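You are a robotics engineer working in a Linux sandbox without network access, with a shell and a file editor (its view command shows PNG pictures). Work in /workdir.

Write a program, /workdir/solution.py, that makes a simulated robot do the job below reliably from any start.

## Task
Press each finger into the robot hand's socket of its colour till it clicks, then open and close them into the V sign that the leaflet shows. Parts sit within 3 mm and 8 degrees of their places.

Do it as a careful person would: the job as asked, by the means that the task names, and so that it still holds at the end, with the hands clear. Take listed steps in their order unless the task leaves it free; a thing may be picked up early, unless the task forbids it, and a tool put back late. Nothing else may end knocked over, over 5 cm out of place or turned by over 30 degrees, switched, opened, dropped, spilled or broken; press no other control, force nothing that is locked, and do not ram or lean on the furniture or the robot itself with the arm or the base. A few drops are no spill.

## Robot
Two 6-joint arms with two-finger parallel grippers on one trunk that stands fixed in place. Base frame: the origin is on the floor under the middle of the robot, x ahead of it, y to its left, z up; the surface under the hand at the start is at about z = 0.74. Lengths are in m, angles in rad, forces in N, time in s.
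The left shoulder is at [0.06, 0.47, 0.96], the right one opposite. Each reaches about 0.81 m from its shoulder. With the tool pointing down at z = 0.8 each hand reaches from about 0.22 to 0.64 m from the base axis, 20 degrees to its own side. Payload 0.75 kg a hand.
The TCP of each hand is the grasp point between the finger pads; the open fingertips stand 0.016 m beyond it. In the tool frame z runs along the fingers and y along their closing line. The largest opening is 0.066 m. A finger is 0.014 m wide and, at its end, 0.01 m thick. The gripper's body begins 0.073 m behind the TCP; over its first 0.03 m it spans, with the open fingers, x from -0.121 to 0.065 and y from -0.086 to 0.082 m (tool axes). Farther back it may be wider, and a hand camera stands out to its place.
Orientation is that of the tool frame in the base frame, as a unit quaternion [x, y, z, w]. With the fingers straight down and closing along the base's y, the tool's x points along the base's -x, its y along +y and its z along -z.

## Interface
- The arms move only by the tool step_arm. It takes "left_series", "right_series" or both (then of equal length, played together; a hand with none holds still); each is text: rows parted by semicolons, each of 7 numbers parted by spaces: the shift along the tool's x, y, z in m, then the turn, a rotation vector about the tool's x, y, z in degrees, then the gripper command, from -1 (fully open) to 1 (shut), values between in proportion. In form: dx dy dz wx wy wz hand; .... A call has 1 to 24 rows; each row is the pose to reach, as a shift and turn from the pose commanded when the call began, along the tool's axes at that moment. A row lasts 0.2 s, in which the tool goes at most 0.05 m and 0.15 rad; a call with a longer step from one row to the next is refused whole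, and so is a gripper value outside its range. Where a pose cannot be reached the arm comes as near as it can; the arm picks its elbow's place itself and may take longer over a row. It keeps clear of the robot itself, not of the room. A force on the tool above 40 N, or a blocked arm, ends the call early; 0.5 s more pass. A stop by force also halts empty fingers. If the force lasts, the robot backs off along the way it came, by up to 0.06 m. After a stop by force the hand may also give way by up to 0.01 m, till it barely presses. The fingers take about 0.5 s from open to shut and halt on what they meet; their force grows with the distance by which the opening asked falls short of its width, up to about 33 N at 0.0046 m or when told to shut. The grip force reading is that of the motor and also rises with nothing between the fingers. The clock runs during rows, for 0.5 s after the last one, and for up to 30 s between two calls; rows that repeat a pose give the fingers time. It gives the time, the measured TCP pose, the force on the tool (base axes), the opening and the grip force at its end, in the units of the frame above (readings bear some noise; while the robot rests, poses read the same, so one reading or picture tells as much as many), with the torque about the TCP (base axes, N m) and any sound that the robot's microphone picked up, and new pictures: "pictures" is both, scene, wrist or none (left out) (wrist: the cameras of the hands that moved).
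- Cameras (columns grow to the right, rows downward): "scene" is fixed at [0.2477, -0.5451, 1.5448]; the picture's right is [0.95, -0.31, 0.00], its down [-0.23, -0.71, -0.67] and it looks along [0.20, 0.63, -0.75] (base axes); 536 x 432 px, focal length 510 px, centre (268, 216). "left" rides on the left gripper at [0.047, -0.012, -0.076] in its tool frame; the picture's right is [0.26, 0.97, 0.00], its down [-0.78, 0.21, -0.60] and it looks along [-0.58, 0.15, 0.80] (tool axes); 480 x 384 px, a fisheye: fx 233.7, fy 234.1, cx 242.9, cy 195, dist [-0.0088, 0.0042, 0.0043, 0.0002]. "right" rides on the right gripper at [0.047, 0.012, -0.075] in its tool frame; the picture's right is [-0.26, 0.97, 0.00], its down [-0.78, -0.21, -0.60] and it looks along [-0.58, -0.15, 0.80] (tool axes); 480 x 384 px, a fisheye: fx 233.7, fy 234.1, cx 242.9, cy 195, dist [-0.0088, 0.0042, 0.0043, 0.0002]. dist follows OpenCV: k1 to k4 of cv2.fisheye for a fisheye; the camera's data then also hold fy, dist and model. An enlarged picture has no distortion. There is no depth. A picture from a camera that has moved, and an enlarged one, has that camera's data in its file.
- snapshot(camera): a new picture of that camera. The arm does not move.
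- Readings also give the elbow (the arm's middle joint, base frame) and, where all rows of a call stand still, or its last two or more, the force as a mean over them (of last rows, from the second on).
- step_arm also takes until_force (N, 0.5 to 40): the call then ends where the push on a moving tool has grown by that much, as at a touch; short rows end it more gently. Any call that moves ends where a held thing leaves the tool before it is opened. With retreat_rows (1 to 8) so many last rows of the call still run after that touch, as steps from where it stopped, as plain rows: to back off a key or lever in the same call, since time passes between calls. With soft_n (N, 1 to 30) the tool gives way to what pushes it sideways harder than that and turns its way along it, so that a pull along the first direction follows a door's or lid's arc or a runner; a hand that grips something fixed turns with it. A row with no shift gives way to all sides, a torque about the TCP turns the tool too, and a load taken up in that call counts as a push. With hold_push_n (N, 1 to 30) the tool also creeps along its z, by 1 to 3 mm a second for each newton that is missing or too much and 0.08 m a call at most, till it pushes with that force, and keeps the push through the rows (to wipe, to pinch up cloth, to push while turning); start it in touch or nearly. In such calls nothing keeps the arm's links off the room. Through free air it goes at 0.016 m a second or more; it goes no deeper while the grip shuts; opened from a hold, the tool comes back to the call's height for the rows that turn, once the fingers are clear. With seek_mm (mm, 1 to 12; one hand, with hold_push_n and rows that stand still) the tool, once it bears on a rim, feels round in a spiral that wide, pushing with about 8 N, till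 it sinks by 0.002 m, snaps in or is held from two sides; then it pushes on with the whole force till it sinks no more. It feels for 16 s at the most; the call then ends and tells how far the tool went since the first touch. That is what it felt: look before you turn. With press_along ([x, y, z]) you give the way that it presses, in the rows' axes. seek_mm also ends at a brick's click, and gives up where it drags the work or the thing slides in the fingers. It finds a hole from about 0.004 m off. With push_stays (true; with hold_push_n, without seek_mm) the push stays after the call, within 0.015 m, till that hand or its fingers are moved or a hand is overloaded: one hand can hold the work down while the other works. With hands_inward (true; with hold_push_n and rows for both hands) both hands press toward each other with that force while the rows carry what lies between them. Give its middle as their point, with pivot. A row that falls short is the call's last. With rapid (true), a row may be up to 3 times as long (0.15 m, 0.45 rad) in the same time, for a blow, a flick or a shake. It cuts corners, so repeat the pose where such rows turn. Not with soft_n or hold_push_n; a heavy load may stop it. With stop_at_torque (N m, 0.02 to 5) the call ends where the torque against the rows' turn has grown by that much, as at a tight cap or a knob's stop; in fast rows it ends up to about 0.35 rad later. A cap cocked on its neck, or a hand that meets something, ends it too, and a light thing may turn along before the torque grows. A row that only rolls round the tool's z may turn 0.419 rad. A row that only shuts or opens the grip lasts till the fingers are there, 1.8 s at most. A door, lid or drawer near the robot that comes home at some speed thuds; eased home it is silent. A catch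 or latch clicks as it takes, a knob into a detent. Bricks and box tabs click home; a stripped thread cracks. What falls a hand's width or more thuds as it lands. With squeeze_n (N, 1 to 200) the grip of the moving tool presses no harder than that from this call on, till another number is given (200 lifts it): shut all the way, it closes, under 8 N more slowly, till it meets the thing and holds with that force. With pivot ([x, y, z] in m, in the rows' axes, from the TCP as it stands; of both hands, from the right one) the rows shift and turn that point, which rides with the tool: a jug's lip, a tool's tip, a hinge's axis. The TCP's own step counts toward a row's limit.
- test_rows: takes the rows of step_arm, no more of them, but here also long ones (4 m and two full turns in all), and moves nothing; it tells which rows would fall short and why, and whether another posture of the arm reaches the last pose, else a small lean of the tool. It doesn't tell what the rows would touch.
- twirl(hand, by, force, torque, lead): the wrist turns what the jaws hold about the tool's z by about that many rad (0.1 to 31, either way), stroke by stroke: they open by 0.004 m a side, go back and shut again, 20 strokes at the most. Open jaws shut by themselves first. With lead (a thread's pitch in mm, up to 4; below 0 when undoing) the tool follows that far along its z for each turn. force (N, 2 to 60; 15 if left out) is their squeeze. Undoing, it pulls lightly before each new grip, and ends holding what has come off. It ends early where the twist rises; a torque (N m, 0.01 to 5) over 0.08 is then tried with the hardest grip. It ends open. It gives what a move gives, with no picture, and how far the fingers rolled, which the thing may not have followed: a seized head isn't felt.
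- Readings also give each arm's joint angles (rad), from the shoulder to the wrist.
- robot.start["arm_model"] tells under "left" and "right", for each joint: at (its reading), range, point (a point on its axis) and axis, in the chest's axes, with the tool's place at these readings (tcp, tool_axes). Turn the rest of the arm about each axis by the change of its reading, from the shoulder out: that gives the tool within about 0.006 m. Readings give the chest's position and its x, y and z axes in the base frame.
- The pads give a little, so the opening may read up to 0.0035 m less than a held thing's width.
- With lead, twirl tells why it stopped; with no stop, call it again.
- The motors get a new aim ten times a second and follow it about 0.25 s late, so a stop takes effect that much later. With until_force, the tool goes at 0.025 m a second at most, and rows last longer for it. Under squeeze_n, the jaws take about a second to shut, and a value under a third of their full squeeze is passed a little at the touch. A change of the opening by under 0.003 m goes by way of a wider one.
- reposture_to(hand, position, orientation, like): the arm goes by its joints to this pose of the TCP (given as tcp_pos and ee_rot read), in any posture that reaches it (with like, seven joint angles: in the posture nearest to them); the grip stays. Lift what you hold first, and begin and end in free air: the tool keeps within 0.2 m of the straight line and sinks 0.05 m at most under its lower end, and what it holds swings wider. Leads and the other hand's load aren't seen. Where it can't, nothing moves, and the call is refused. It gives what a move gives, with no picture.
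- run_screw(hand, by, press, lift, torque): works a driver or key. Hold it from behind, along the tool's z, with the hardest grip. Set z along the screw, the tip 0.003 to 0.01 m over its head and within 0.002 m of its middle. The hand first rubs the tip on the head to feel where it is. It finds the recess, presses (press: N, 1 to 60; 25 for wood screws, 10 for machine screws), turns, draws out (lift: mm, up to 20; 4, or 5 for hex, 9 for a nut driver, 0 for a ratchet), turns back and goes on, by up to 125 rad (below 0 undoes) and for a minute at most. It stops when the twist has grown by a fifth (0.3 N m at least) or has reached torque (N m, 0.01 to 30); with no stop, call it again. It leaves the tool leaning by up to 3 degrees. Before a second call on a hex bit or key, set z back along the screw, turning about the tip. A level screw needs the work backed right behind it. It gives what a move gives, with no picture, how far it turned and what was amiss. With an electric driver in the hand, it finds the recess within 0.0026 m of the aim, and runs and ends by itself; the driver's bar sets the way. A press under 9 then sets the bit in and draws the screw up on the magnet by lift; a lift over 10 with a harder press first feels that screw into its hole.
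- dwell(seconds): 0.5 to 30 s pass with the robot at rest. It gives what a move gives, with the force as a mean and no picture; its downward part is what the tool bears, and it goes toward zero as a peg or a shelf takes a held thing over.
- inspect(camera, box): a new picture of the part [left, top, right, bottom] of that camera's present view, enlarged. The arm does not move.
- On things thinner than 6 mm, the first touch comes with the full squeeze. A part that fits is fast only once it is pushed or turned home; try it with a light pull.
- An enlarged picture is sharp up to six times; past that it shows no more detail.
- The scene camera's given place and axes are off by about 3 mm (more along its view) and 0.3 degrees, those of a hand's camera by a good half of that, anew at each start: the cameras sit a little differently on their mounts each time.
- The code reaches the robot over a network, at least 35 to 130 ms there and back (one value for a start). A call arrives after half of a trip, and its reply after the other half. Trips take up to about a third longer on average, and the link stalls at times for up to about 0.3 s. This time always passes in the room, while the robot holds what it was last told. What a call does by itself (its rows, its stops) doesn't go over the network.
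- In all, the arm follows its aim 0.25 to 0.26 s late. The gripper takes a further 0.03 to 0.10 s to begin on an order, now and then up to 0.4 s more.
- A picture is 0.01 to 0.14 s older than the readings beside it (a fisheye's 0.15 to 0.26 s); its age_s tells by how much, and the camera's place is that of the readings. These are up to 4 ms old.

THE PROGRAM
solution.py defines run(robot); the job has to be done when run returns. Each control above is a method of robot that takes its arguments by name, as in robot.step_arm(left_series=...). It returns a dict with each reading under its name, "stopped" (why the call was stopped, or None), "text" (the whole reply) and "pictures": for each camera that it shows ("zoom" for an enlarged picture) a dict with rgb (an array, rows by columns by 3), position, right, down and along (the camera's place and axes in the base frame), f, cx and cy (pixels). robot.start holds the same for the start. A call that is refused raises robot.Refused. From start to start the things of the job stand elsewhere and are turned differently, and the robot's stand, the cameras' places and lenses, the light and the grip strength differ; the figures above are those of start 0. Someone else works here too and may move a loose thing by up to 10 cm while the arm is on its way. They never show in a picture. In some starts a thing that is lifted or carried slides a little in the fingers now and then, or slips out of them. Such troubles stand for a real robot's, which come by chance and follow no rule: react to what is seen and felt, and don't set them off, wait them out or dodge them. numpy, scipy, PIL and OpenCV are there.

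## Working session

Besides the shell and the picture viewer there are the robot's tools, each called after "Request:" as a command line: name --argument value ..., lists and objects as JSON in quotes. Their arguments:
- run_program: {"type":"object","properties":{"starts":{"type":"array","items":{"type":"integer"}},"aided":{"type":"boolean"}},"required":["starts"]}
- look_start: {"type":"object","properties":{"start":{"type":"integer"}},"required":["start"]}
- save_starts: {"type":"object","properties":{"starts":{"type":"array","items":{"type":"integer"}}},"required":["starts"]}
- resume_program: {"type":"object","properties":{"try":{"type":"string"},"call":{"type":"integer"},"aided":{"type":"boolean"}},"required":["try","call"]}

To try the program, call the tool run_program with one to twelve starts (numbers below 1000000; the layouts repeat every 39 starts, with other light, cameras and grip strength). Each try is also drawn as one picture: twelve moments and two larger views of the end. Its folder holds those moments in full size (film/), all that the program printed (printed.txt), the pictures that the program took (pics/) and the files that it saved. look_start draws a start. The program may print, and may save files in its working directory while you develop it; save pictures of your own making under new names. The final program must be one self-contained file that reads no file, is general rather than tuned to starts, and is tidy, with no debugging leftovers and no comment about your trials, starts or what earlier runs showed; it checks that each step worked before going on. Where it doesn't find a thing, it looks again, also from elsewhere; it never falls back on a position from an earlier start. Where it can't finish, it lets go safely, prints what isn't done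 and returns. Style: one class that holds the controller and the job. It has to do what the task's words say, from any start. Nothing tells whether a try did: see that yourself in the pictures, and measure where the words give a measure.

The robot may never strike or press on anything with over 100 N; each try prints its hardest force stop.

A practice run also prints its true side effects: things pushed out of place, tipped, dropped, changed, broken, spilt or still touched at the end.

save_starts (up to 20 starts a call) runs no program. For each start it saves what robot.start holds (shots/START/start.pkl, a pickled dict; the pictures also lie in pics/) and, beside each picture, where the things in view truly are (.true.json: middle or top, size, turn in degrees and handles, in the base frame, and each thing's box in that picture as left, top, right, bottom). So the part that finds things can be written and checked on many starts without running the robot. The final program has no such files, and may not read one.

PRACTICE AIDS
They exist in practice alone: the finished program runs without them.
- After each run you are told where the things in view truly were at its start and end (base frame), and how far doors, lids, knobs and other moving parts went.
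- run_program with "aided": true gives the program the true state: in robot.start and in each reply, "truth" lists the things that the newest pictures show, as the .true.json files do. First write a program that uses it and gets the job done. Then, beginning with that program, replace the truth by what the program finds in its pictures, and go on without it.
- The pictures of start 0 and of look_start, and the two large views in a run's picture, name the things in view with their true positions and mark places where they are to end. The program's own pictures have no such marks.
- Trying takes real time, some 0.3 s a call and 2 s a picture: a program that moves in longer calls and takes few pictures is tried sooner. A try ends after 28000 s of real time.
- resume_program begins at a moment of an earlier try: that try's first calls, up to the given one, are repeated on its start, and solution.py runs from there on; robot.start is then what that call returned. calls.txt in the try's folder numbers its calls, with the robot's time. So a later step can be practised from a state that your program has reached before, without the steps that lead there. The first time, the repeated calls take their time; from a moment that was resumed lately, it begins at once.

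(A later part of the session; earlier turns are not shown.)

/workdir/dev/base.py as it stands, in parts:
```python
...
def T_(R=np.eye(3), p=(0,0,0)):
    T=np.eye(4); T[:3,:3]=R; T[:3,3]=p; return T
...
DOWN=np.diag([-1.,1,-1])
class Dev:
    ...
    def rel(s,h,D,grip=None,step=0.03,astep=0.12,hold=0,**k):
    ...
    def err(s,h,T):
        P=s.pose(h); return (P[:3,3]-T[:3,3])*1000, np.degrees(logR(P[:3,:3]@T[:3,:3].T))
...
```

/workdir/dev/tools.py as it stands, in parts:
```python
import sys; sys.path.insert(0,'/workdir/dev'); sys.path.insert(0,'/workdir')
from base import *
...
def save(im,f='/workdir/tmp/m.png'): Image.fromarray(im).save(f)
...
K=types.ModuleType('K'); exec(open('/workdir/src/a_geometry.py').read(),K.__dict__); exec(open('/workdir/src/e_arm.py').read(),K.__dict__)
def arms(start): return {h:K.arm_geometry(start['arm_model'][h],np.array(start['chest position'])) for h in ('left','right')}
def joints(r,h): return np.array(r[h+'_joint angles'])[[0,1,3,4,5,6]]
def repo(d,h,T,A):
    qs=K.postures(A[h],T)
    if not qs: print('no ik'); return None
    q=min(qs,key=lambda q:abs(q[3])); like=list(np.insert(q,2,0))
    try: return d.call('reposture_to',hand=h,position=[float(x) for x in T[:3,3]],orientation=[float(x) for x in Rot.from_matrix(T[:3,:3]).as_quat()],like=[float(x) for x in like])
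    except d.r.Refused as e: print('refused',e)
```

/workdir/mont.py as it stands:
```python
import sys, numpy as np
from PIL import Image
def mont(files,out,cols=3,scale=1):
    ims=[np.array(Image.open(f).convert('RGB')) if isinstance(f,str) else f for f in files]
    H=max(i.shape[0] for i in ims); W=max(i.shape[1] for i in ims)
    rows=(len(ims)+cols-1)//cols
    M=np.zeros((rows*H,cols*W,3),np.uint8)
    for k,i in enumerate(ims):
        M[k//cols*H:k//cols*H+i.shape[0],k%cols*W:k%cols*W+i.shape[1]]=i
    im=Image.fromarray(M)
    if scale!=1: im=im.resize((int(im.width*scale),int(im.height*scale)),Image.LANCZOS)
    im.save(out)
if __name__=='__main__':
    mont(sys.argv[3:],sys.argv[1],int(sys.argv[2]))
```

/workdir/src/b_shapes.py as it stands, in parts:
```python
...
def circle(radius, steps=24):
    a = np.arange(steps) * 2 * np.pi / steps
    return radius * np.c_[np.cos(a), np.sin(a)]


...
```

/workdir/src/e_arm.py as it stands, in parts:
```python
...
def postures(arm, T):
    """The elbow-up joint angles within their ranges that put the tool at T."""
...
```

Request:
run_program --starts '[4,18]' --aided true

```text
start 4: the program ran to its end; ended at 187 s after 138 calls; force stops 0; side effects: none; picture: runs/009_start4/film.png
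truly, at the start (base frame, m): printed robot hand middle [0.308, -0.009, 0.818], turned 90.0 degrees; printed index finger middle [0.488, -0.155, 0.78], turned -104.0 degrees; printed long finger middle [0.453, -0.288, 0.78], turned -104.0 degrees; printed ring finger middle [0.465, -0.244, 0.78], turned -104.0 degrees; printed little finger middle [0.498, -0.11, 0.78], turned -104.0 degrees; printed thumb middle [0.476, -0.199, 0.78], turned -104.0 degrees; yellow plug middle [0.331, 0.177, 0.746], turned 180.0 degrees; little finger tip middle [0.463, -0.102, 0.782], turned to 85.0 degrees (shut 0.0, open 95.0); little finger link middle [0.481, -0.105, 0.795], turned to 85.0 degrees (shut 0.0, open 95.0); blue plug middle [0.376, 0.202, 0.746], turned 180.0 degrees; index finger tip middle [0.485, -0.166, 0.85], turned to 0.0 degrees (shut 0.0, open 95.0); green plug middle [0.241, 0.185, 0.746], turned 180.0 degrees; red plug middle [0.286, 0.212, 0.746], turned 180.0 degrees; index finger link middle [0.487, -0.159, 0.814], turned to 0.0 degrees (shut 0.0, open 95.0); ring finger tip middle [0.467, -0.237, 0.852], turned to 0.0 degrees (shut 0.0, open 95.0); thumb tip middle [0.476, -0.199, 0.82], turned to 0.0 degrees (shut 0.0, open 95.0)
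truly, at the end (base frame, m): printed robot hand middle [0.308, -0.009, 0.818], turned 90.0 degrees; printed index finger middle [0.488, -0.155, 0.78], turned -104.0 degrees; printed long finger middle [0.453, -0.288, 0.78], turned -104.0 degrees; printed ring finger middle [0.465, -0.244, 0.78], turned -104.0 degrees; printed little finger middle [0.498, -0.11, 0.78], turned -104.0 degrees; printed thumb middle [0.476, -0.199, 0.78], turned -104.0 degrees; long finger tip middle [0.406, -0.278, 0.777], turned to 85.0 degrees (shut 0.0, open 95.0); long finger link middle [0.431, -0.282, 0.795], turned to 85.0 degrees (shut 0.0, open 95.0); ring finger tip middle [0.467, -0.237, 0.852], turned to 0.0 degrees (shut 0.0, open 95.0); ring finger link middle [0.466, -0.241, 0.814], turned to 0.0 degrees (shut 0.0, open 95.0); thumb tip middle [0.476, -0.199, 0.82], turned to 0.0 degrees (shut 0.0, open 95.0); index finger tip middle [0.485, -0.166, 0.85], turned to 0.0 degrees (shut 0.0, open 95.0); new nozzle middle [0.316, -0.555, 0.766], turned 90.0 degrees; nozzle block middle [0.316, -0.555, 0.753], turned -90.0 degrees; index finger link middle [0.487, -0.159, 0.814], turned to 0.0 degrees (shut 0.0, open 95.0); finger holder middle [0.484, -0.201, 0.758], turned -104.0 degrees
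truly, parts that move: little finger tip turns from 0 (shut) to 95 (open) degrees: 85 at the start, 85 to 85 on the way, 85 at the end; little finger link turns from 0 (shut) to 95 (open) degrees: 85 at the start, 85 to 85 on the way, 85 at the end; index finger tip turns from 0 (shut) to 95 (open) degrees: 0 at the start, 0 to 0 on the way, 0 at the end; index finger link turns from 0 (shut) to 95 (open) degrees: 0 at the start, 0 to 0 on the way, 0 at the end; ring finger tip turns from 0 (shut) to 95 (open) degrees: 0 at the start, 0 to 0 on the way, 0 at the end; thumb tip turns from 0 (shut) to 95 (open) degrees: 0 at the start, 0 to 0 on the way, 0 at the end; ring finger link turns from 0 (shut) to 95 (open) degrees: 0 at the start, 0 to 0 on the way, 0 at the end; long finger link turns from 0 (shut) to 95 (open) degrees: 85 at the start, 85 to 85 on the way, 85 at the end

start 18: the program ran to its end; ended at 192 s after 138 calls; force stops 0; side effects: none; picture: runs/009_start18/film.png
truly, at the start (base frame, m): printed robot hand middle [0.354, -0.066, 0.818], turned 90.0 degrees; printed index finger middle [0.482, -0.119, 0.78], turned -99.0 degrees; printed long finger middle [0.459, -0.255, 0.78], turned -99.0 degrees; printed ring finger middle [0.467, -0.209, 0.78], turned -99.0 degrees; printed little finger middle [0.489, -0.073, 0.78], turned -99.0 degrees; printed thumb middle [0.474, -0.164, 0.78], turned -99.0 degrees; ring finger tip middle [0.468, -0.202, 0.852], turned to 0.0 degrees (shut 0.0, open 95.0); index finger tip middle [0.48, -0.13, 0.85], turned to 0.0 degrees (shut 0.0, open 95.0); ring finger link middle [0.467, -0.207, 0.814], turned to 0.0 degrees (shut 0.0, open 95.0); long finger link middle [0.436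, -0.251, 0.795], turned to 85.0 degrees (shut 0.0, open 95.0); thumb tip middle [0.474, -0.164, 0.82], turned to 0.0 degrees (shut 0.0, open 95.0); long finger tip middle [0.411, -0.249, 0.777], turned to 85.0 degrees (shut 0.0, open 95.0); index finger link middle [0.481, -0.123, 0.814], turned to 0.0 degrees (shut 0.0, open 95.0); finger holder middle [0.482, -0.165, 0.758], turned -99.0 degrees; little finger link middle [0.471, -0.07, 0.795], turned to 85.0 degrees (shut 0.0, open 95.0); little finger tip middle [0.453, -0.069, 0.782], turned to 85.0 degrees (shut 0.0, open 95.0)
truly, at the end (base frame, m): printed robot hand middle [0.354, -0.066, 0.818], turned 90.0 degrees; printed index finger middle [0.482, -0.119, 0.78], turned -99.0 degrees; printed long finger middle [0.459, -0.255, 0.78], turned -99.0 degrees; printed ring finger middle [0.467, -0.209, 0.78], turned -99.0 degrees; printed little finger middle [0.489, -0.073, 0.78], turned -99.0 degrees; printed thumb middle [0.474, -0.164, 0.78], turned -99.0 degrees; long finger tip middle [0.411, -0.249, 0.777], turned to 85.0 degrees (shut 0.0, open 95.0); long finger link middle [0.436, -0.251, 0.795], turned to 85.0 degrees (shut 0.0, open 95.0); ring finger tip middle [0.468, -0.202, 0.852], turned to 0.0 degrees (shut 0.0, open 95.0); ring finger link middle [0.467, -0.207, 0.814], turned to 0.0 degrees (shut 0.0, open 95.0); new nozzle middle [0.316, -0.555, 0.766], turned 90.0 degrees; thumb tip middle [0.474, -0.164, 0.82], turned to 0.0 degrees (shut 0.0, open 95.0); nozzle block middle [0.316, -0.555, 0.753], turned -90.0 degrees; index finger tip middle [0.48, -0.13, 0.85], turned to 0.0 degrees (shut 0.0, open 95.0); blue plug middle [0.376, 0.202, 0.746], turned 180.0 degrees; index finger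 link middle [0.481, -0.123, 0.814], turned to 0.0 degrees (shut 0.0, open 95.0)
truly, parts that move: ring finger tip turns from 0 (shut) to 95 (open) degrees: 0 at the start, 0 to 0 on the way, 0 at the end; index finger tip turns from 0 (shut) to 95 (open) degrees: 0 at the start, 0 to 0 on the way, 0 at the end; ring finger link turns from 0 (shut) to 95 (open) degrees: 0 at the start, 0 to 0 on the way, 0 at the end; long finger link turns from 0 (shut) to 95 (open) degrees: 85 at the start, 85 to 85 on the way, 85 at the end; thumb tip turns from 0 (shut) to 95 (open) degrees: 0 at the start, 0 to 0 on the way, 0 at the end; long finger tip turns from 0 (shut) to 95 (open) degrees: 85 at the start, 85 to 85 on the way, 85 at the end; index finger link turns from 0 (shut) to 95 (open) degrees: 0 at the start, 0 to 0 on the way, 0 at the end; little finger link turns from 0 (shut) to 95 (open) degrees: 85 at the start, 85 to 85 on the way, 85 at the end
```

```bash
cd /workdir && python3 -c "import matplotlib; print(matplotlib.__version__)"; cat runs/009_start4/printed.txt; cat > dev/plot.py <<'EOF'
import numpy as np, cv2
def scat(sets,title='',size=(330,260)):
    im=np.full((size[1],size[0],3),255,'u1'); A=np.vstack([np.c_[x,y] for x,y in sets]); lo,hi=A.min(0),A.max(0); pad=(hi-lo)*.06+1e-9; lo-=pad; hi+=pad
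    f=lambda x,y:(int((x-lo[0])/(hi[0]-lo[0])*size[0]),int((hi[1]-y)/(hi[1]-lo[1])*size[1]))
    cv2.line(im,f(lo[0],0),f(hi[0],0),(200,200,200)); cv2.line(im,f(0,lo[1]),f(0,hi[1]),(200,200,200))
    for (x,y),c in zip(sets,[(255,0,0),(0,0,255),(0,160,0),(200,0,200),(0,0,0),(255,140,0)]*3):
        for a,b in zip(x,y): cv2.circle(im,f(a,b),2,c,-1)
    cv2.putText(im,'%s x[%.3g,%.3g] y[%.3g,%.3g]'%(title,lo[0],hi[0],lo[1],hi[1]),(2,12),0,.4,(0,0,0)); cv2.rectangle(im,(0,0),(size[0]-1,size[1]-1),(0,0,0))
    return im
EOF
python3 - <<'EOF'
import sys; sys.path.insert(0,'dev')
from tools import *; from plot import scat
ims=[]
for s in (4,18):
  D=pickle.load(open(f'runs/009_start{s}/data.pkl','rb')); print(len(D))
  for h in ('left','right'):
    qc=np.array([x[h][0] for x in D]); qa=np.array([x[h][1] for x in D]); qb=np.array([x[h][2] for x in D])
    for j in range(6):
        sets=[]
        for a,b in ((1,45),(46,90)):
            sets.append(((qa[a:b,j]-qb[a-1:b-1,j])*1000,(qc[a:b,j]-qa[a:b,j])*1000))
        ims.append(scat(sets,f'{s}{h[0]}{j}'))
mont(ims,'tmp/m.png',6,1)
EOF
```

```text
90
90Traceback (most recent call last):
  File "<string>", line 1, in <module>
    import matplotlib; print(matplotlib.__version__)
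    ^^^^^^^^^^^^^^^^^
ModuleNotFoundError: No module named 'matplotlib'
```

View /workdir/tmp/m.png

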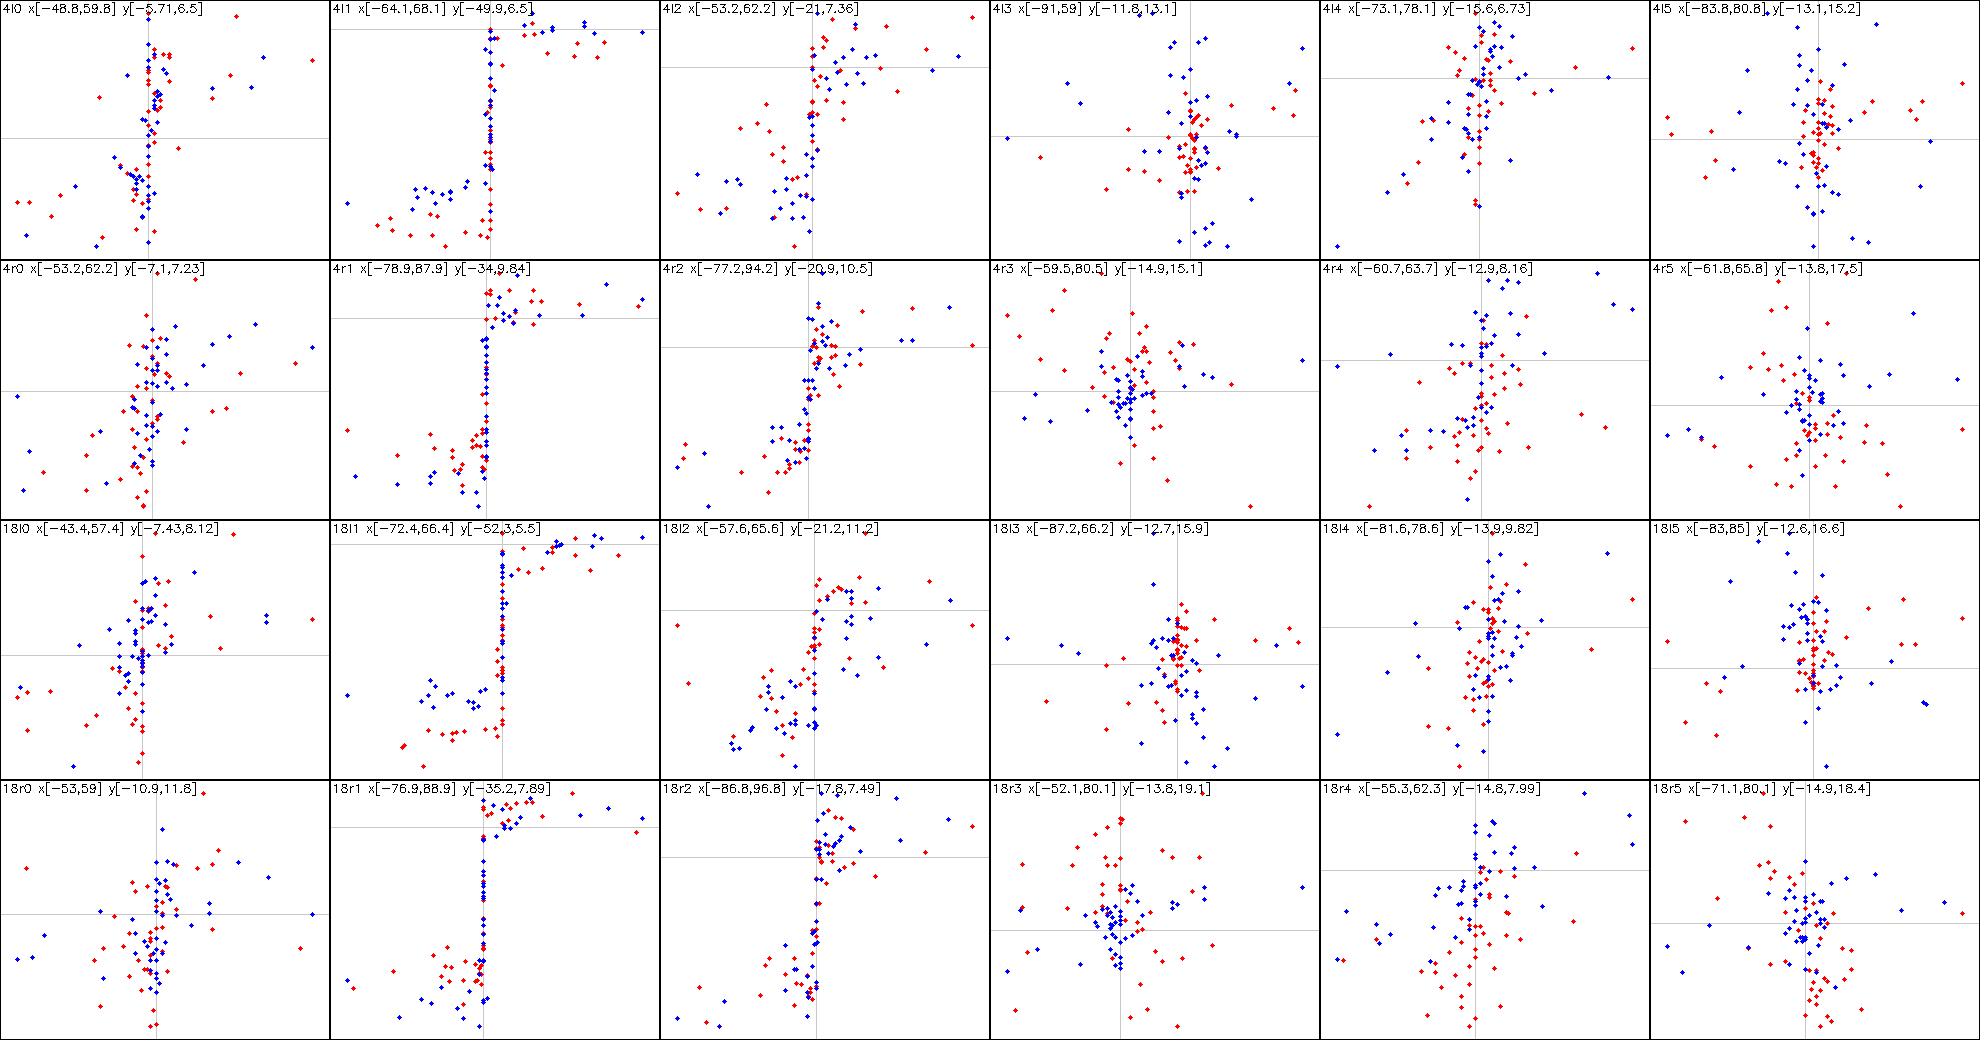

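```bash
cd /workdir && python3 - <<'EOF'
import sys; sys.path.insert(0,'dev')
from tools import *
D=[pickle.load(open(f'runs/009_start{s}/data.pkl','rb')) for s in (4,18)]
h='left'
for i in range(1,32):
    a,b=D[0][i][h],D[1][i][h]
    f=lambda v:' '.join('%4d'%round(x*1000) for x in v)
    print(i,'dcmd',f(a[0]-D[0][i-1][h][0]),'| off',f(a[0]-a[1]),'| dwell',f(a[2]-a[1]),'| other',f(b[0]-b[1]))
EOF
```

```text
1 dcmd   -3   17   -8   -1  -11   -2 | off   -3    1  -20    0    3   -2 | dwell    0    2   -2    0    0    0 | other   -5   -5  -13    5   -6   -1
2 dcmd    7   13    2   -4  -10    8 | off    1   -1  -14   -3   -3    3 | dwell    0    0    0    0    0    0 | other    3   -1   -9    2    0    6
3 dcmd  -33  -81   38  -67   48   28 | off   -3  -44    0   -2    1    4 | dwell    0    0    0    0    0    0 | other   -2  -49    9   -4   -2    7
4 dcmd   -6   19    7    5   -9    5 | off   -4  -24   -4    3    1   -1 | dwell    0    0    0    0    0    0 | other   -4  -28    1    3   -3    2
5 dcmd   -4  -30    6    4   10   -3 | off   -3  -44   -1    1    4   -2 | dwell    0   -2    2    0    2   -1 | other   -6  -42    2    4    2   -2
6 dcmd   61   -2    0  -11    2    4 | off    4  -41   -5    0    6   -1 | dwell    0    0    0    0    0    0 | other    2  -41    0   -1    1    2
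7 dcmd    5  -26   13   -5   -4   -3 | off    4  -45    3   -3    0   -1 | dwell    0   -2    2    0    0    0 | other    0  -42    3    1   -3   -1
8 dcmd   -6    8   -5    4    5   -1 | off   -4  -35   -4    0    4   -3 | dwell    0    0    0    0    0    0 | other   -6  -33   -4    4    1   -2
9 dcmd    7   -3  -41    6  -34   -8 | off    3  -38  -15   -1   -4   -3 | dwell    0   -1    0    0    0    0 | other    3  -36  -16    6   -4   -2
10 dcmd    1   20    9   -2   -2   -2 | off    2  -16   -6   -3    2    2 | dwell    0    0    0    0    0    0 | other    3  -14   -5    1   -1   -1
11 dcmd    8   16   12    4    3    7 | off    3    0   -6   -1    4    2 | dwell    0    0    1    0    0    0 | other    1    2   -6    5    2    4
12 dcmd  -38   28  -17   54   20  -54 | off   -4   -6  -10    5   -1    1 | dwell    0    0    0    0    0    0 | other   -2   -2  -16    3    6   -3
13 dcmd   -5   -6  -11    5   -3    8 | off   -2  -12  -10   -3   -5    2 | dwell   -1    0   -2    1    0    0 | other   -3   -9  -13    4    0    5
14 dcmd   -5   29   10   -2    4   -2 | off   -1   -1    2   -5    0    1 | dwell    0    0    0    0    0    0 | other   -1   -1   -2    2    4    3
15 dcmd   24  -64   -8    8  -42    7 | off    2  -47   -5    1   -9    4 | dwell    0   -1   -4    0    0    0 | other    2  -44   -9   -1   -9    2
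16 dcmd   -2   16  -19   -1   -4    0 | off    0  -30   -4   -1  -11    4 | dwell    0    0    0    0    0    0 | other    0  -26   -8    1   -9    1
17 dcmd    6   14    4   -3    8   -4 | off    1  -16    0   -2   -2    0 | dwell    1    0    0    0    0    0 | other    6  -12   -4   -2    2   -2
18 dcmd  -46  -60   61  -23    7   56 | off   -3  -45    5   -3   -1    4 | dwell    0    0    0    0    0    0 | other   -2  -41   -2    1    2    3
19 dcmd   -7  -20  -12    1   -1    7 | off   -1  -40   -9   -1    0    5 | dwell    0    0    0    0    0    0 | other   -1  -42   -9    1    0    8
20 dcmd   -6   -8  -16    2   -7   -4 | off   -2  -44   -6   -1   -7    1 | dwell    0    0    0    0    0    0 | other   -2  -41   -8    3   -6    2
21 dcmd   37   88  -23  -17   -2  -73 | off    6   -3  -16   -4    0    1 | dwell    0    0   -1    0    0    0 | other    7   -2  -11   -4   -3    3
22 dcmd    5  -26  -16    7    8   -3 | off    4  -29   -7    0   -2   -2 | dwell    0    0    0    0    0    0 | other    4  -29  -11    3   -2    0
23 dcmd    7    7  -15   -6   -1   -7 | off    4  -22   -7   -1   -3   -2 | dwell    0    0   -2    0    2    0 | other    7  -21  -14   -3   -5    1
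24 dcmd    2   20   32  -30   -3   80 | off    4   -2   -3   -3   -3    6 | dwell    0    0    0    0    0    0 | other    1   -2    1    0   -3    6
25 dcmd   -4    3    2    0   -2    1 | off    1   -2   -1   -3   -1    6 | dwell    0    0    2   -2   -1    0 | other   -3   -5    1    0   -5    1
26 dcmd    2  -15   -4    7    4    1 | off    3  -17   -7    2    3    1 | dwell    0    0    0    0    0    0 | other   -1  -21   -3    4   -4    2
27 dcmd  -17  -64   49   -5   -2  -73 | off    2  -41    2   -5   -3    2 | dwell    0   -2    2    0    0    0 | other   -4  -45    4    1   -5   -6
28 dcmd    4  -22   12    5  -10    2 | off    6  -40    5   -3  -11    4 | dwell    0    0    0    0    0    0 | other    0  -42    3    2   -8    3
29 dcmd   -5   17   -9    7    0   -3 | off    1  -24   -4    2   -5    1 | dwell    0    0    2    2    0    0 | other   -4  -23   -6    7   -5    0
30 dcmd   29    5   15   49   78   48 | off    3  -18    0    2    3    3 | dwell    0    0    0    0    0    0 | other    0  -18    2    4    3    3
31 dcmd   -5   -9    2   -1  -11    7 | off   -2  -27   -4    0    2    4 | dwell    0    0    0    0    0    0 | other   -2  -27    3    1   -4    4
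```

```bash
cd /workdir && cat > solution.py <<'EOF'
import sys; sys.path.insert(0,'/workdir/dev')
from tools import *
def run(robot):
    d=Dev(robot)
    try: exp(d)
    finally: d.save()
def exp(d):
    A=arms(d.r.start); h='left'
    T=T_(DOWN,[0.40,0.2,1.03]); repo(d,h,T,A)
    f=lambda v:' '.join('%4d'%round(x*1000) for x in v)
    def rep(tag):
        q=joints(d.last,h); qc=K.postures(A[h],T)[0]
        e=d.err(h,T); print(tag,'off',f(qc-q),'e',e[0].round(1),e[1].round(2),'F',d.last[h+'_force'])
    D=T_(p=[0,0,.03]); d.rel(h,D); T=T@D; rep('down')
    for name,v,hold,n in (('tiny',[0,0,1e-4],0,8),('tiny hold',[0,0,1e-4],2,8),('1mm',[0,0,1e-3],0,10),('1mm hold',[0,0,1e-3],2,10),('5mm hold',[0,0,5e-3],2,6),('1mm y',[0,1e-3,0],2,10)):
        for i in range(n):
            D=T_(p=v); d.rel(h,D,hold=hold); T=T@D; rep(name)
    for i in range(8):
        D=T_(p=[0,0,1e-3]); d.rel(h,D,until_force=30.); T=T@D; rep('1mm uf')
EOF
```

```text
(no output)
```

Request:
run_program --starts '[4]'

```text
start 4: the program ran to its end; ended at 64 s after 62 calls; force stops 0; side effects: none; picture: runs/010_start4/film.png
truly, at the start (base frame, m): printed robot hand middle [0.308, -0.009, 0.818], turned 90.0 degrees; printed index finger middle [0.488, -0.155, 0.78], turned -104.0 degrees; printed long finger middle [0.453, -0.288, 0.78], turned -104.0 degrees; printed ring finger middle [0.465, -0.244, 0.78], turned -104.0 degrees; printed little finger middle [0.498, -0.11, 0.78], turned -104.0 degrees; printed thumb middle [0.476, -0.199, 0.78], turned -104.0 degrees; yellow plug middle [0.331, 0.177, 0.746], turned 180.0 degrees; little finger tip middle [0.463, -0.102, 0.782], turned to 85.0 degrees (shut 0.0, open 95.0); little finger link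 middle [0.481, -0.105, 0.795], turned to 85.0 degrees (shut 0.0, open 95.0); blue plug middle [0.376, 0.202, 0.746], turned 180.0 degrees; index finger tip middle [0.485, -0.166, 0.85], turned to 0.0 degrees (shut 0.0, open 95.0); green plug middle [0.241, 0.185, 0.746], turned 180.0 degrees; red plug middle [0.286, 0.212, 0.746], turned 180.0 degrees; index finger link middle [0.487, -0.159, 0.814], turned to 0.0 degrees (shut 0.0, open 95.0); ring finger tip middle [0.467, -0.237, 0.852], turned to 0.0 degrees (shut 0.0, open 95.0); thumb tip middle [0.476, -0.199, 0.82], turned to 0.0 degrees (shut 0.0, open 95.0)
truly, at the end (base frame, m): printed robot hand middle [0.308, -0.009, 0.818], turned 90.0 degrees; printed index finger middle [0.488, -0.155, 0.78], turned -104.0 degrees; printed long finger middle [0.453, -0.288, 0.78], turned -104.0 degrees; printed ring finger middle [0.465, -0.244, 0.78], turned -104.0 degrees; printed little finger middle [0.498, -0.11, 0.78], turned -104.0 degrees; printed thumb middle [0.476, -0.199, 0.78], turned -104.0 degrees; blue plug middle [0.376, 0.202, 0.746], turned 180.0 degrees; yellow plug middle [0.331, 0.177, 0.746], turned 180.0 degrees; red plug middle [0.286, 0.212, 0.746], turned 180.0 degrees; green plug middle [0.241, 0.185, 0.746], turned 180.0 degrees; ring finger tip middle [0.467, -0.237, 0.852], turned to 0.0 degrees (shut 0.0, open 95.0); index finger tip middle [0.485, -0.166, 0.85], turned to 0.0 degrees (shut 0.0, open 95.0); wiring chart middle [0.68, 0.38, 0.873], turned -90.0 degrees; thumb tip middle [0.476, -0.199, 0.82], turned to 0.0 degrees (shut 0.0, open 95.0); little finger tip middle [0.463, -0.102, 0.782], turned to 85.0 degrees (shut 0.0, open 95.0); little finger link middle [0.481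, -0.105, 0.795], turned to 85.0 degrees (shut 0.0, open 95.0)
truly, parts that move: little finger tip turns from 0 (shut) to 95 (open) degrees: 85 at the start, 85 to 85 on the way, 85 at the end; little finger link turns from 0 (shut) to 95 (open) degrees: 85 at the start, 85 to 85 on the way, 85 at the end; index finger tip turns from 0 (shut) to 95 (open) degrees: 0 at the start, 0 to 0 on the way, 0 at the end; index finger link turns from 0 (shut) to 95 (open) degrees: 0 at the start, 0 to 0 on the way, 0 at the end; ring finger tip turns from 0 (shut) to 95 (open) degrees: 0 at the start, 0 to 0 on the way, 0 at the end; thumb tip turns from 0 (shut) to 95 (open) degrees: 0 at the start, 0 to 0 on the way, 0 at the end; ring finger link turns from 0 (shut) to 95 (open) degrees: 0 at the start, 0 to 0 on the way, 0 at the end; long finger link turns from 0 (shut) to 95 (open) degrees: 85 at the start, 85 to 85 on the way, 85 at the end
m hold off   -1  -15    3   -2   -4   -1 e [-0.4 -0.4 -5.7] [0.57 0.8  0.  ] F [1.8, -1.6, 1.8]
1mm hold off   -1  -14    2   -2   -2    1 e [-0.3 -0.4 -5.9] [0.46 0.69 0.  ] F [1.7, -2.6, 1.5]
5mm hold off   -1  -12    4   -2   -4    1 e [-0.2 -0.6 -4.1] [0.46 0.57 0.  ] F [1.2, -1.7, 2.5]
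5mm hold off   -1   -8    0   -2   -2    1 e [-0.8 -0.3 -3.4] [0.34 0.57 0.  ] F [0.8, -1.9, 2.5]
5mm hold off   -1   -5    3   -2   -4    1 e [-0.6 -0.3 -1.3] [0.23 0.34 0.  ] F [1.2, -1.2, 3.7]
5mm hold off   -1   -5    6   -2   -5    1 e [ 0.2 -0.7 -0.7] [0.11 0.23 0.  ] F [0.8, -0.7, 3.1]
5mm hold off   -1   -4    3   -2   -4    1 e [-0.4 -0.2 -0.8] [0.11 0.23 0.  ] F [0.3, -0.7, 3.3]
5mm hold off   -1   -1   -1   -2   -3    1 e [-0.9 -0.2 -0.9] [0.11 0.23 0.  ] F [1.1, -0.2, 3.0]
1mm y off   -3   -3   -2   -2   -3   -1 e [-1.6 -0.6 -2.3] [0.23 0.34 0.  ] F [1.1, -1.4, 2.9]
1mm y off   -3   -5   -1   -2   -4   -1 e [-1.5 -0.7 -2.7] [0.23 0.34 0.  ] F [0.5, -0.9, 2.5]
1mm y off   -2   -9    1   -2   -3   -1 e [-1.  -0.8 -3. ] [0.23 0.46 0.  ] F [1.3, -1.8, 2.5]
1mm y off   -1  -11    4   -2   -4   -1 e [-0.6 -1.1 -3.6] [0.23 0.46 0.  ] F [2.0, -1.4, 2.5]
1mm y off   -3  -13    5   -2   -5   -3 e [-0.7 -1.9 -3.9] [0.34 0.57 0.  ] F [1.1, -2.3, 2.7]
1mm y off   -3  -15    4   -2   -6   -1 e [-1.1 -0.9 -5.2] [0.46 0.8  0.  ] F [2.5, -3.5, 2.5]
1mm y off   -2  -17    2   -2   -3   -2 e [-0.9 -0.8 -6.6] [0.46 0.8  0.  ] F [3.7, -2.2, 0.9]
1mm y off   -2  -19    3   -2   -4    0 e [-0.8 -0.4 -7.4] [0.57 0.92 0.  ] F [2.7, -1.8, 1.9]
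1mm y off   -1  -21    1   -2   -2    1 e [-0.8 -0.  -8.9] [0.69 1.03 0.  ] F [3.0, -2.9, 1.3]
1mm y off   -1  -23    2   -2   -2    0 e [-1.  -0.7 -9.2] [0.69 1.15 0.  ] F [3.9, -3.9, 1.2]
1mm uf off    0  -22   -1   -2   -1    2 e [-1.2  0.5 -9.8] [0.8  1.15 0.  ] F [4.5, -3.7, 1.3]
1mm uf off    0  -21   -1   -2   -5    2 e [-1.1  0.5 -8.9] [0.8  1.15 0.  ] F [1.7, -1.5, 1.0]
1mm uf off    0  -20    1   -2   -5    2 e [-0.8  0.2 -8. ] [0.69 1.03 0.  ] F [2.9, -3.4, 2.2]
1mm uf off    0  -19    0   -2   -4    2 e [-0.9  0.5 -8. ] [0.69 1.03 0.  ] F [3.6, -2.8, 1.3]
1mm uf off    0  -18    2   -2   -4    2 e [-0.7  0.3 -7.2] [0.57 0.92 0.  ] F [2.3, -1.4, 1.7]
1mm uf off    0  -17    0   -2   -3    2 e [-0.5  0.6 -6.9] [0.46 0.92 0.  ] F [3.0, -2.3, 1.4]
1mm uf off    0  -16    1   -2   -3    2 e [-0.4  0.6 -6.4] [0.46 0.8  0.  ] F [2.0, -2.0, 1.4]
1mm uf off    0  -15    1   -2   -4    2 e [-0.6 -0.  -5.6] [0.46 0.8  0.  ] F [1.7, -2.3, 1.8]
```

```bash
cd /workdir && cat runs/010_start4/printed.txt
```

```text
down off   -3  -32    3    0   -6   -1 e [ -0.3  -1.4 -13.4] [1.26 1.6  0.  ] F [5.8, -4.1, 2.2]
tiny off   -3  -32   -1    0   -3   -1 e [ -0.5  -0.9 -14.1] [1.26 1.6  0.  ] F [6.1, -5.9, 1.3]
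tiny off   -3  -32    0    0   -3   -1 e [ -0.5  -0.8 -14.1] [1.26 1.6  0.  ] F [5.8, -4.2, 1.4]
tiny off   -3  -32   -1    0   -3   -1 e [ -0.6  -0.7 -14. ] [1.26 1.6  0.  ] F [5.9, -4.5, 1.4]
tiny off   -3  -32   -1    0   -4   -1 e [ -0.6  -0.7 -13.9] [1.26 1.6  0.  ] F [5.6, -4.0, 0.8]
tiny off   -3  -32   -3    0   -2   -1 e [ -0.5  -0.7 -13.9] [1.26 1.49 0.  ] F [5.3, -4.9, 1.8]
tiny off   -3  -30   -4   -2    1   -1 e [ -0.4  -0.8 -14.2] [1.26 1.49 0.  ] F [5.5, -4.1, 2.3]
tiny off   -3  -30   -4   -2    0   -1 e [ -0.4  -0.7 -14.2] [1.26 1.49 0.  ] F [5.2, -4.2, 0.9]
tiny off   -3  -30   -6   -2    2   -1 e [ -0.4  -0.7 -14.2] [1.15 1.49 0.  ] F [5.7, -5.8, 1.6]
tiny hold off   -3  -30   -5   -2    2   -1 e [ -0.5  -0.6 -14.2] [1.15 1.49 0.  ] F [5.4, -4.6, 1.3]
tiny hold off   -1  -30   -5   -2    1   -1 e [ -0.5  -0.6 -14.1] [1.15 1.49 0.  ] F [1.8, -3.1, 0.6]
tiny hold off   -1  -28   -6   -2    1   -1 e [ -0.5  -0.5 -13.8] [1.15 1.37 0.  ] F [2.1, -2.1, -1.4]
tiny hold off   -1  -28   -6   -2    1   -1 e [ -0.4  -0.4 -13.6] [1.15 1.37 0.  ] F [1.9, -2.1, -1.1]
tiny hold off   -1  -28   -5   -2    0   -1 e [ -0.4  -0.3 -13.4] [1.15 1.37 0.  ] F [1.8, -2.3, -0.5]
tiny hold off   -1  -27   -5   -2    0   -1 e [ -0.5  -0.5 -13.3] [1.15 1.37 0.  ] F [1.2, -3.0, -0.5]
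tiny hold off   -1  -27   -5   -2    0   -1 e [ -0.5  -0.5 -13.1] [1.15 1.37 0.11] F [1.2, -1.7, -0.7]
tiny hold off   -1  -27   -4   -2   -1   -1 e [ -0.5  -0.4 -12.9] [1.15 1.37 0.11] F [2.2, -1.7, -0.1]
1mm off   -1  -25   -2   -2   -4   -1 e [ -0.5  -0.4 -11.8] [1.03 1.37 0.11] F [3.4, -2.3, 0.9]
1mm off   -1  -25    1   -2   -4   -1 e [ -0.1  -0.7 -10.9] [0.92 1.26 0.11] F [4.0, -3.0, 1.7]
1mm off   -1  -24   -2   -2   -1   -1 e [ -0.3  -0.2 -11.6] [1.03 1.26 0.11] F [4.4, -3.2, 2.5]
1mm off   -1  -24   -1   -2   -1   -1 e [ -0.2  -0.3 -11.1] [0.92 1.15 0.11] F [4.4, -3.8, 2.4]
1mm off   -1  -23   -2   -2    0   -1 e [ -0.2  -0.3 -10.7] [0.92 1.15 0.11] F [3.7, -3.5, 2.2]
1mm off   -1  -23    1   -2   -3   -1 e [-0.2 -0.3 -9.8] [0.92 1.15 0.11] F [3.2, -2.6, 1.8]
1mm off   -1  -22   -2   -2   -2   -1 e [ -0.7  -0.1 -10.3] [0.92 1.15 0.11] F [4.9, -3.5, 1.8]
1mm off   -1  -22   -1   -2   -2   -1 e [-0.3 -0.4 -9.6] [0.8  1.15 0.11] F [3.0, -3.8, 2.6]
1mm off   -1  -21    0   -2   -3   -1 e [-0.5 -0.1 -9.3] [0.8  1.15 0.11] F [3.8, -3.1, 2.2]
1mm off   -1  -21    1   -2   -4   -1 e [-0.3 -0.3 -8.4] [0.8  1.15 0.11] F [2.3, -3.0, 2.2]
1mm hold off   -1  -20    0   -2   -4   -1 e [-0.5  0.1 -8.7] [0.8  1.15 0.11] F [3.5, -2.5, 2.6]
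1mm hold off   -1  -19    0   -2   -1   -1 e [-0.4 -0.2 -8.6] [0.69 1.03 0.  ] F [4.0, -2.0, 2.8]
1mm hold off   -1  -18    2   -2   -4   -1 e [-0.5 -0.2 -7.7] [0.69 1.03 0.  ] F [1.6, 0.3, 0.8]
1mm hold off   -1  -18    3   -2   -5   -1 e [-0.1 -0.5 -7.1] [0.57 0.92 0.  ] F [2.8, -1.9, 2.6]
1mm hold off   -1  -17    3   -2   -4   -1 e [ 0.2 -0.8 -6.4] [0.46 0.8  0.  ] F [3.0, -2.8, 2.3]
1mm hold off   -1  -16    6   -2   -7   -1 e [ 0.1 -0.7 -5.6] [0.57 0.8  0.  ] F [1.7, -2.3, 2.0]
1mm hold off   -1  -16    6   -2   -5   -1 e [ 0.2 -0.5 -5.4] [0.46 0.69 0.  ] F [2.2, -2.1, 1.8]
1mm hold off   -1  -15    1   -2   -3   -1 e [-0.2 -0.5 -6.5] [0.46 0.8  0.  ] F [3.4, -3.0, 2.8]
1mm hold off   -1  -15    3   -2   -4   -1 e [-0.4 -0.4 -5.7] [0.57 0.8  0.  ] F [1.8, -1.6, 1.8]
1mm hold off   -1  -14    2   -2   -2    1 e [-0.3 -0.4 -5.9] [0.46 0.69 0.  ] F [1.7, -2.6, 1.5]
5mm hold off   -1  -12    4   -2   -4    1 e [-0.2 -0.6 -4.1] [0.46 0.57 0.  ] F [1.2, -1.7, 2.5]
5mm hold off   -1   -8    0   -2   -2    1 e [-0.8 -0.3 -3.4] [0.34 0.57 0.  ] F [0.8, -1.9, 2.5]
5mm hold off   -1   -5    3   -2   -4    1 e [-0.6 -0.3 -1.3] [0.23 0.34 0.  ] F [1.2, -1.2, 3.7]
5mm hold off   -1   -5    6   -2   -5    1 e [ 0.2 -0.7 -0.7] [0.11 0.23 0.  ] F [0.8, -0.7, 3.1]
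5mm hold off   -1   -4    3   -2   -4    1 e [-0.4 -0.2 -0.8] [0.11 0.23 0.  ] F [0.3, -0.7, 3.3]
5mm hold off   -1   -1   -1   -2   -3    1 e [-0.9 -0.2 -0.9] [0.11 0.23 0.  ] F [1.1, -0.2, 3.0]
1mm y off   -3   -3   -2   -2   -3   -1 e [-1.6 -0.6 -2.3] [0.23 0.34 0.  ] F [1.1, -1.4, 2.9]
1mm y off   -3   -5   -1   -2   -4   -1 e [-1.5 -0.7 -2.7] [0.23 0.34 0.  ] F [0.5, -0.9, 2.5]
1mm y off   -2   -9    1   -2   -3   -1 e [-1.  -0.8 -3. ] [0.23 0.46 0.  ] F [1.3, -1.8, 2.5]
1mm y off   -1  -11    4   -2   -4   -1 e [-0.6 -1.1 -3.6] [0.23 0.46 0.  ] F [2.0, -1.4, 2.5]
1mm y off   -3  -13    5   -2   -5   -3 e [-0.7 -1.9 -3.9] [0.34 0.57 0.  ] F [1.1, -2.3, 2.7]
1mm y off   -3  -15    4   -2   -6   -1 e [-1.1 -0.9 -5.2] [0.46 0.8  0.  ] F [2.5, -3.5, 2.5]
1mm y off   -2  -17    2   -2   -3   -2 e [-0.9 -0.8 -6.6] [0.46 0.8  0.  ] F [3.7, -2.2, 0.9]
1mm y off   -2  -19    3   -2   -4    0 e [-0.8 -0.4 -7.4] [0.57 0.92 0.  ] F [2.7, -1.8, 1.9]
1mm y off   -1  -21    1   -2   -2    1 e [-0.8 -0.  -8.9] [0.69 1.03 0.  ] F [3.0, -2.9, 1.3]
1mm y off   -1  -23    2   -2   -2    0 e [-1.  -0.7 -9.2] [0.69 1.15 0.  ] F [3.9, -3.9, 1.2]
1mm uf off    0  -22   -1   -2   -1    2 e [-1.2  0.5 -9.8] [0.8  1.15 0.  ] F [4.5, -3.7, 1.3]
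1mm uf off    0  -21   -1   -2   -5    2 e [-1.1  0.5 -8.9] [0.8  1.15 0.  ] F [1.7, -1.5, 1.0]
1mm uf off    0  -20    1   -2   -5    2 e [-0.8  0.2 -8. ] [0.69 1.03 0.  ] F [2.9, -3.4, 2.2]
1mm uf off    0  -19    0   -2   -4    2 e [-0.9  0.5 -8. ] [0.69 1.03 0.  ] F [3.6, -2.8, 1.3]
1mm uf off    0  -18    2   -2   -4    2 e [-0.7  0.3 -7.2] [0.57 0.92 0.  ] F [2.3, -1.4, 1.7]
1mm uf off    0  -17    0   -2   -3    2 e [-0.5  0.6 -6.9] [0.46 0.92 0.  ] F [3.0, -2.3, 1.4]
1mm uf off    0  -16    1   -2   -3    2 e [-0.4  0.6 -6.4] [0.46 0.8  0.  ] F [2.0, -2.0, 1.4]
1mm uf off    0  -15    1   -2   -4    2 e [-0.6 -0.  -5.6] [0.46 0.8  0.  ] F [1.7, -2.3, 1.8]
```

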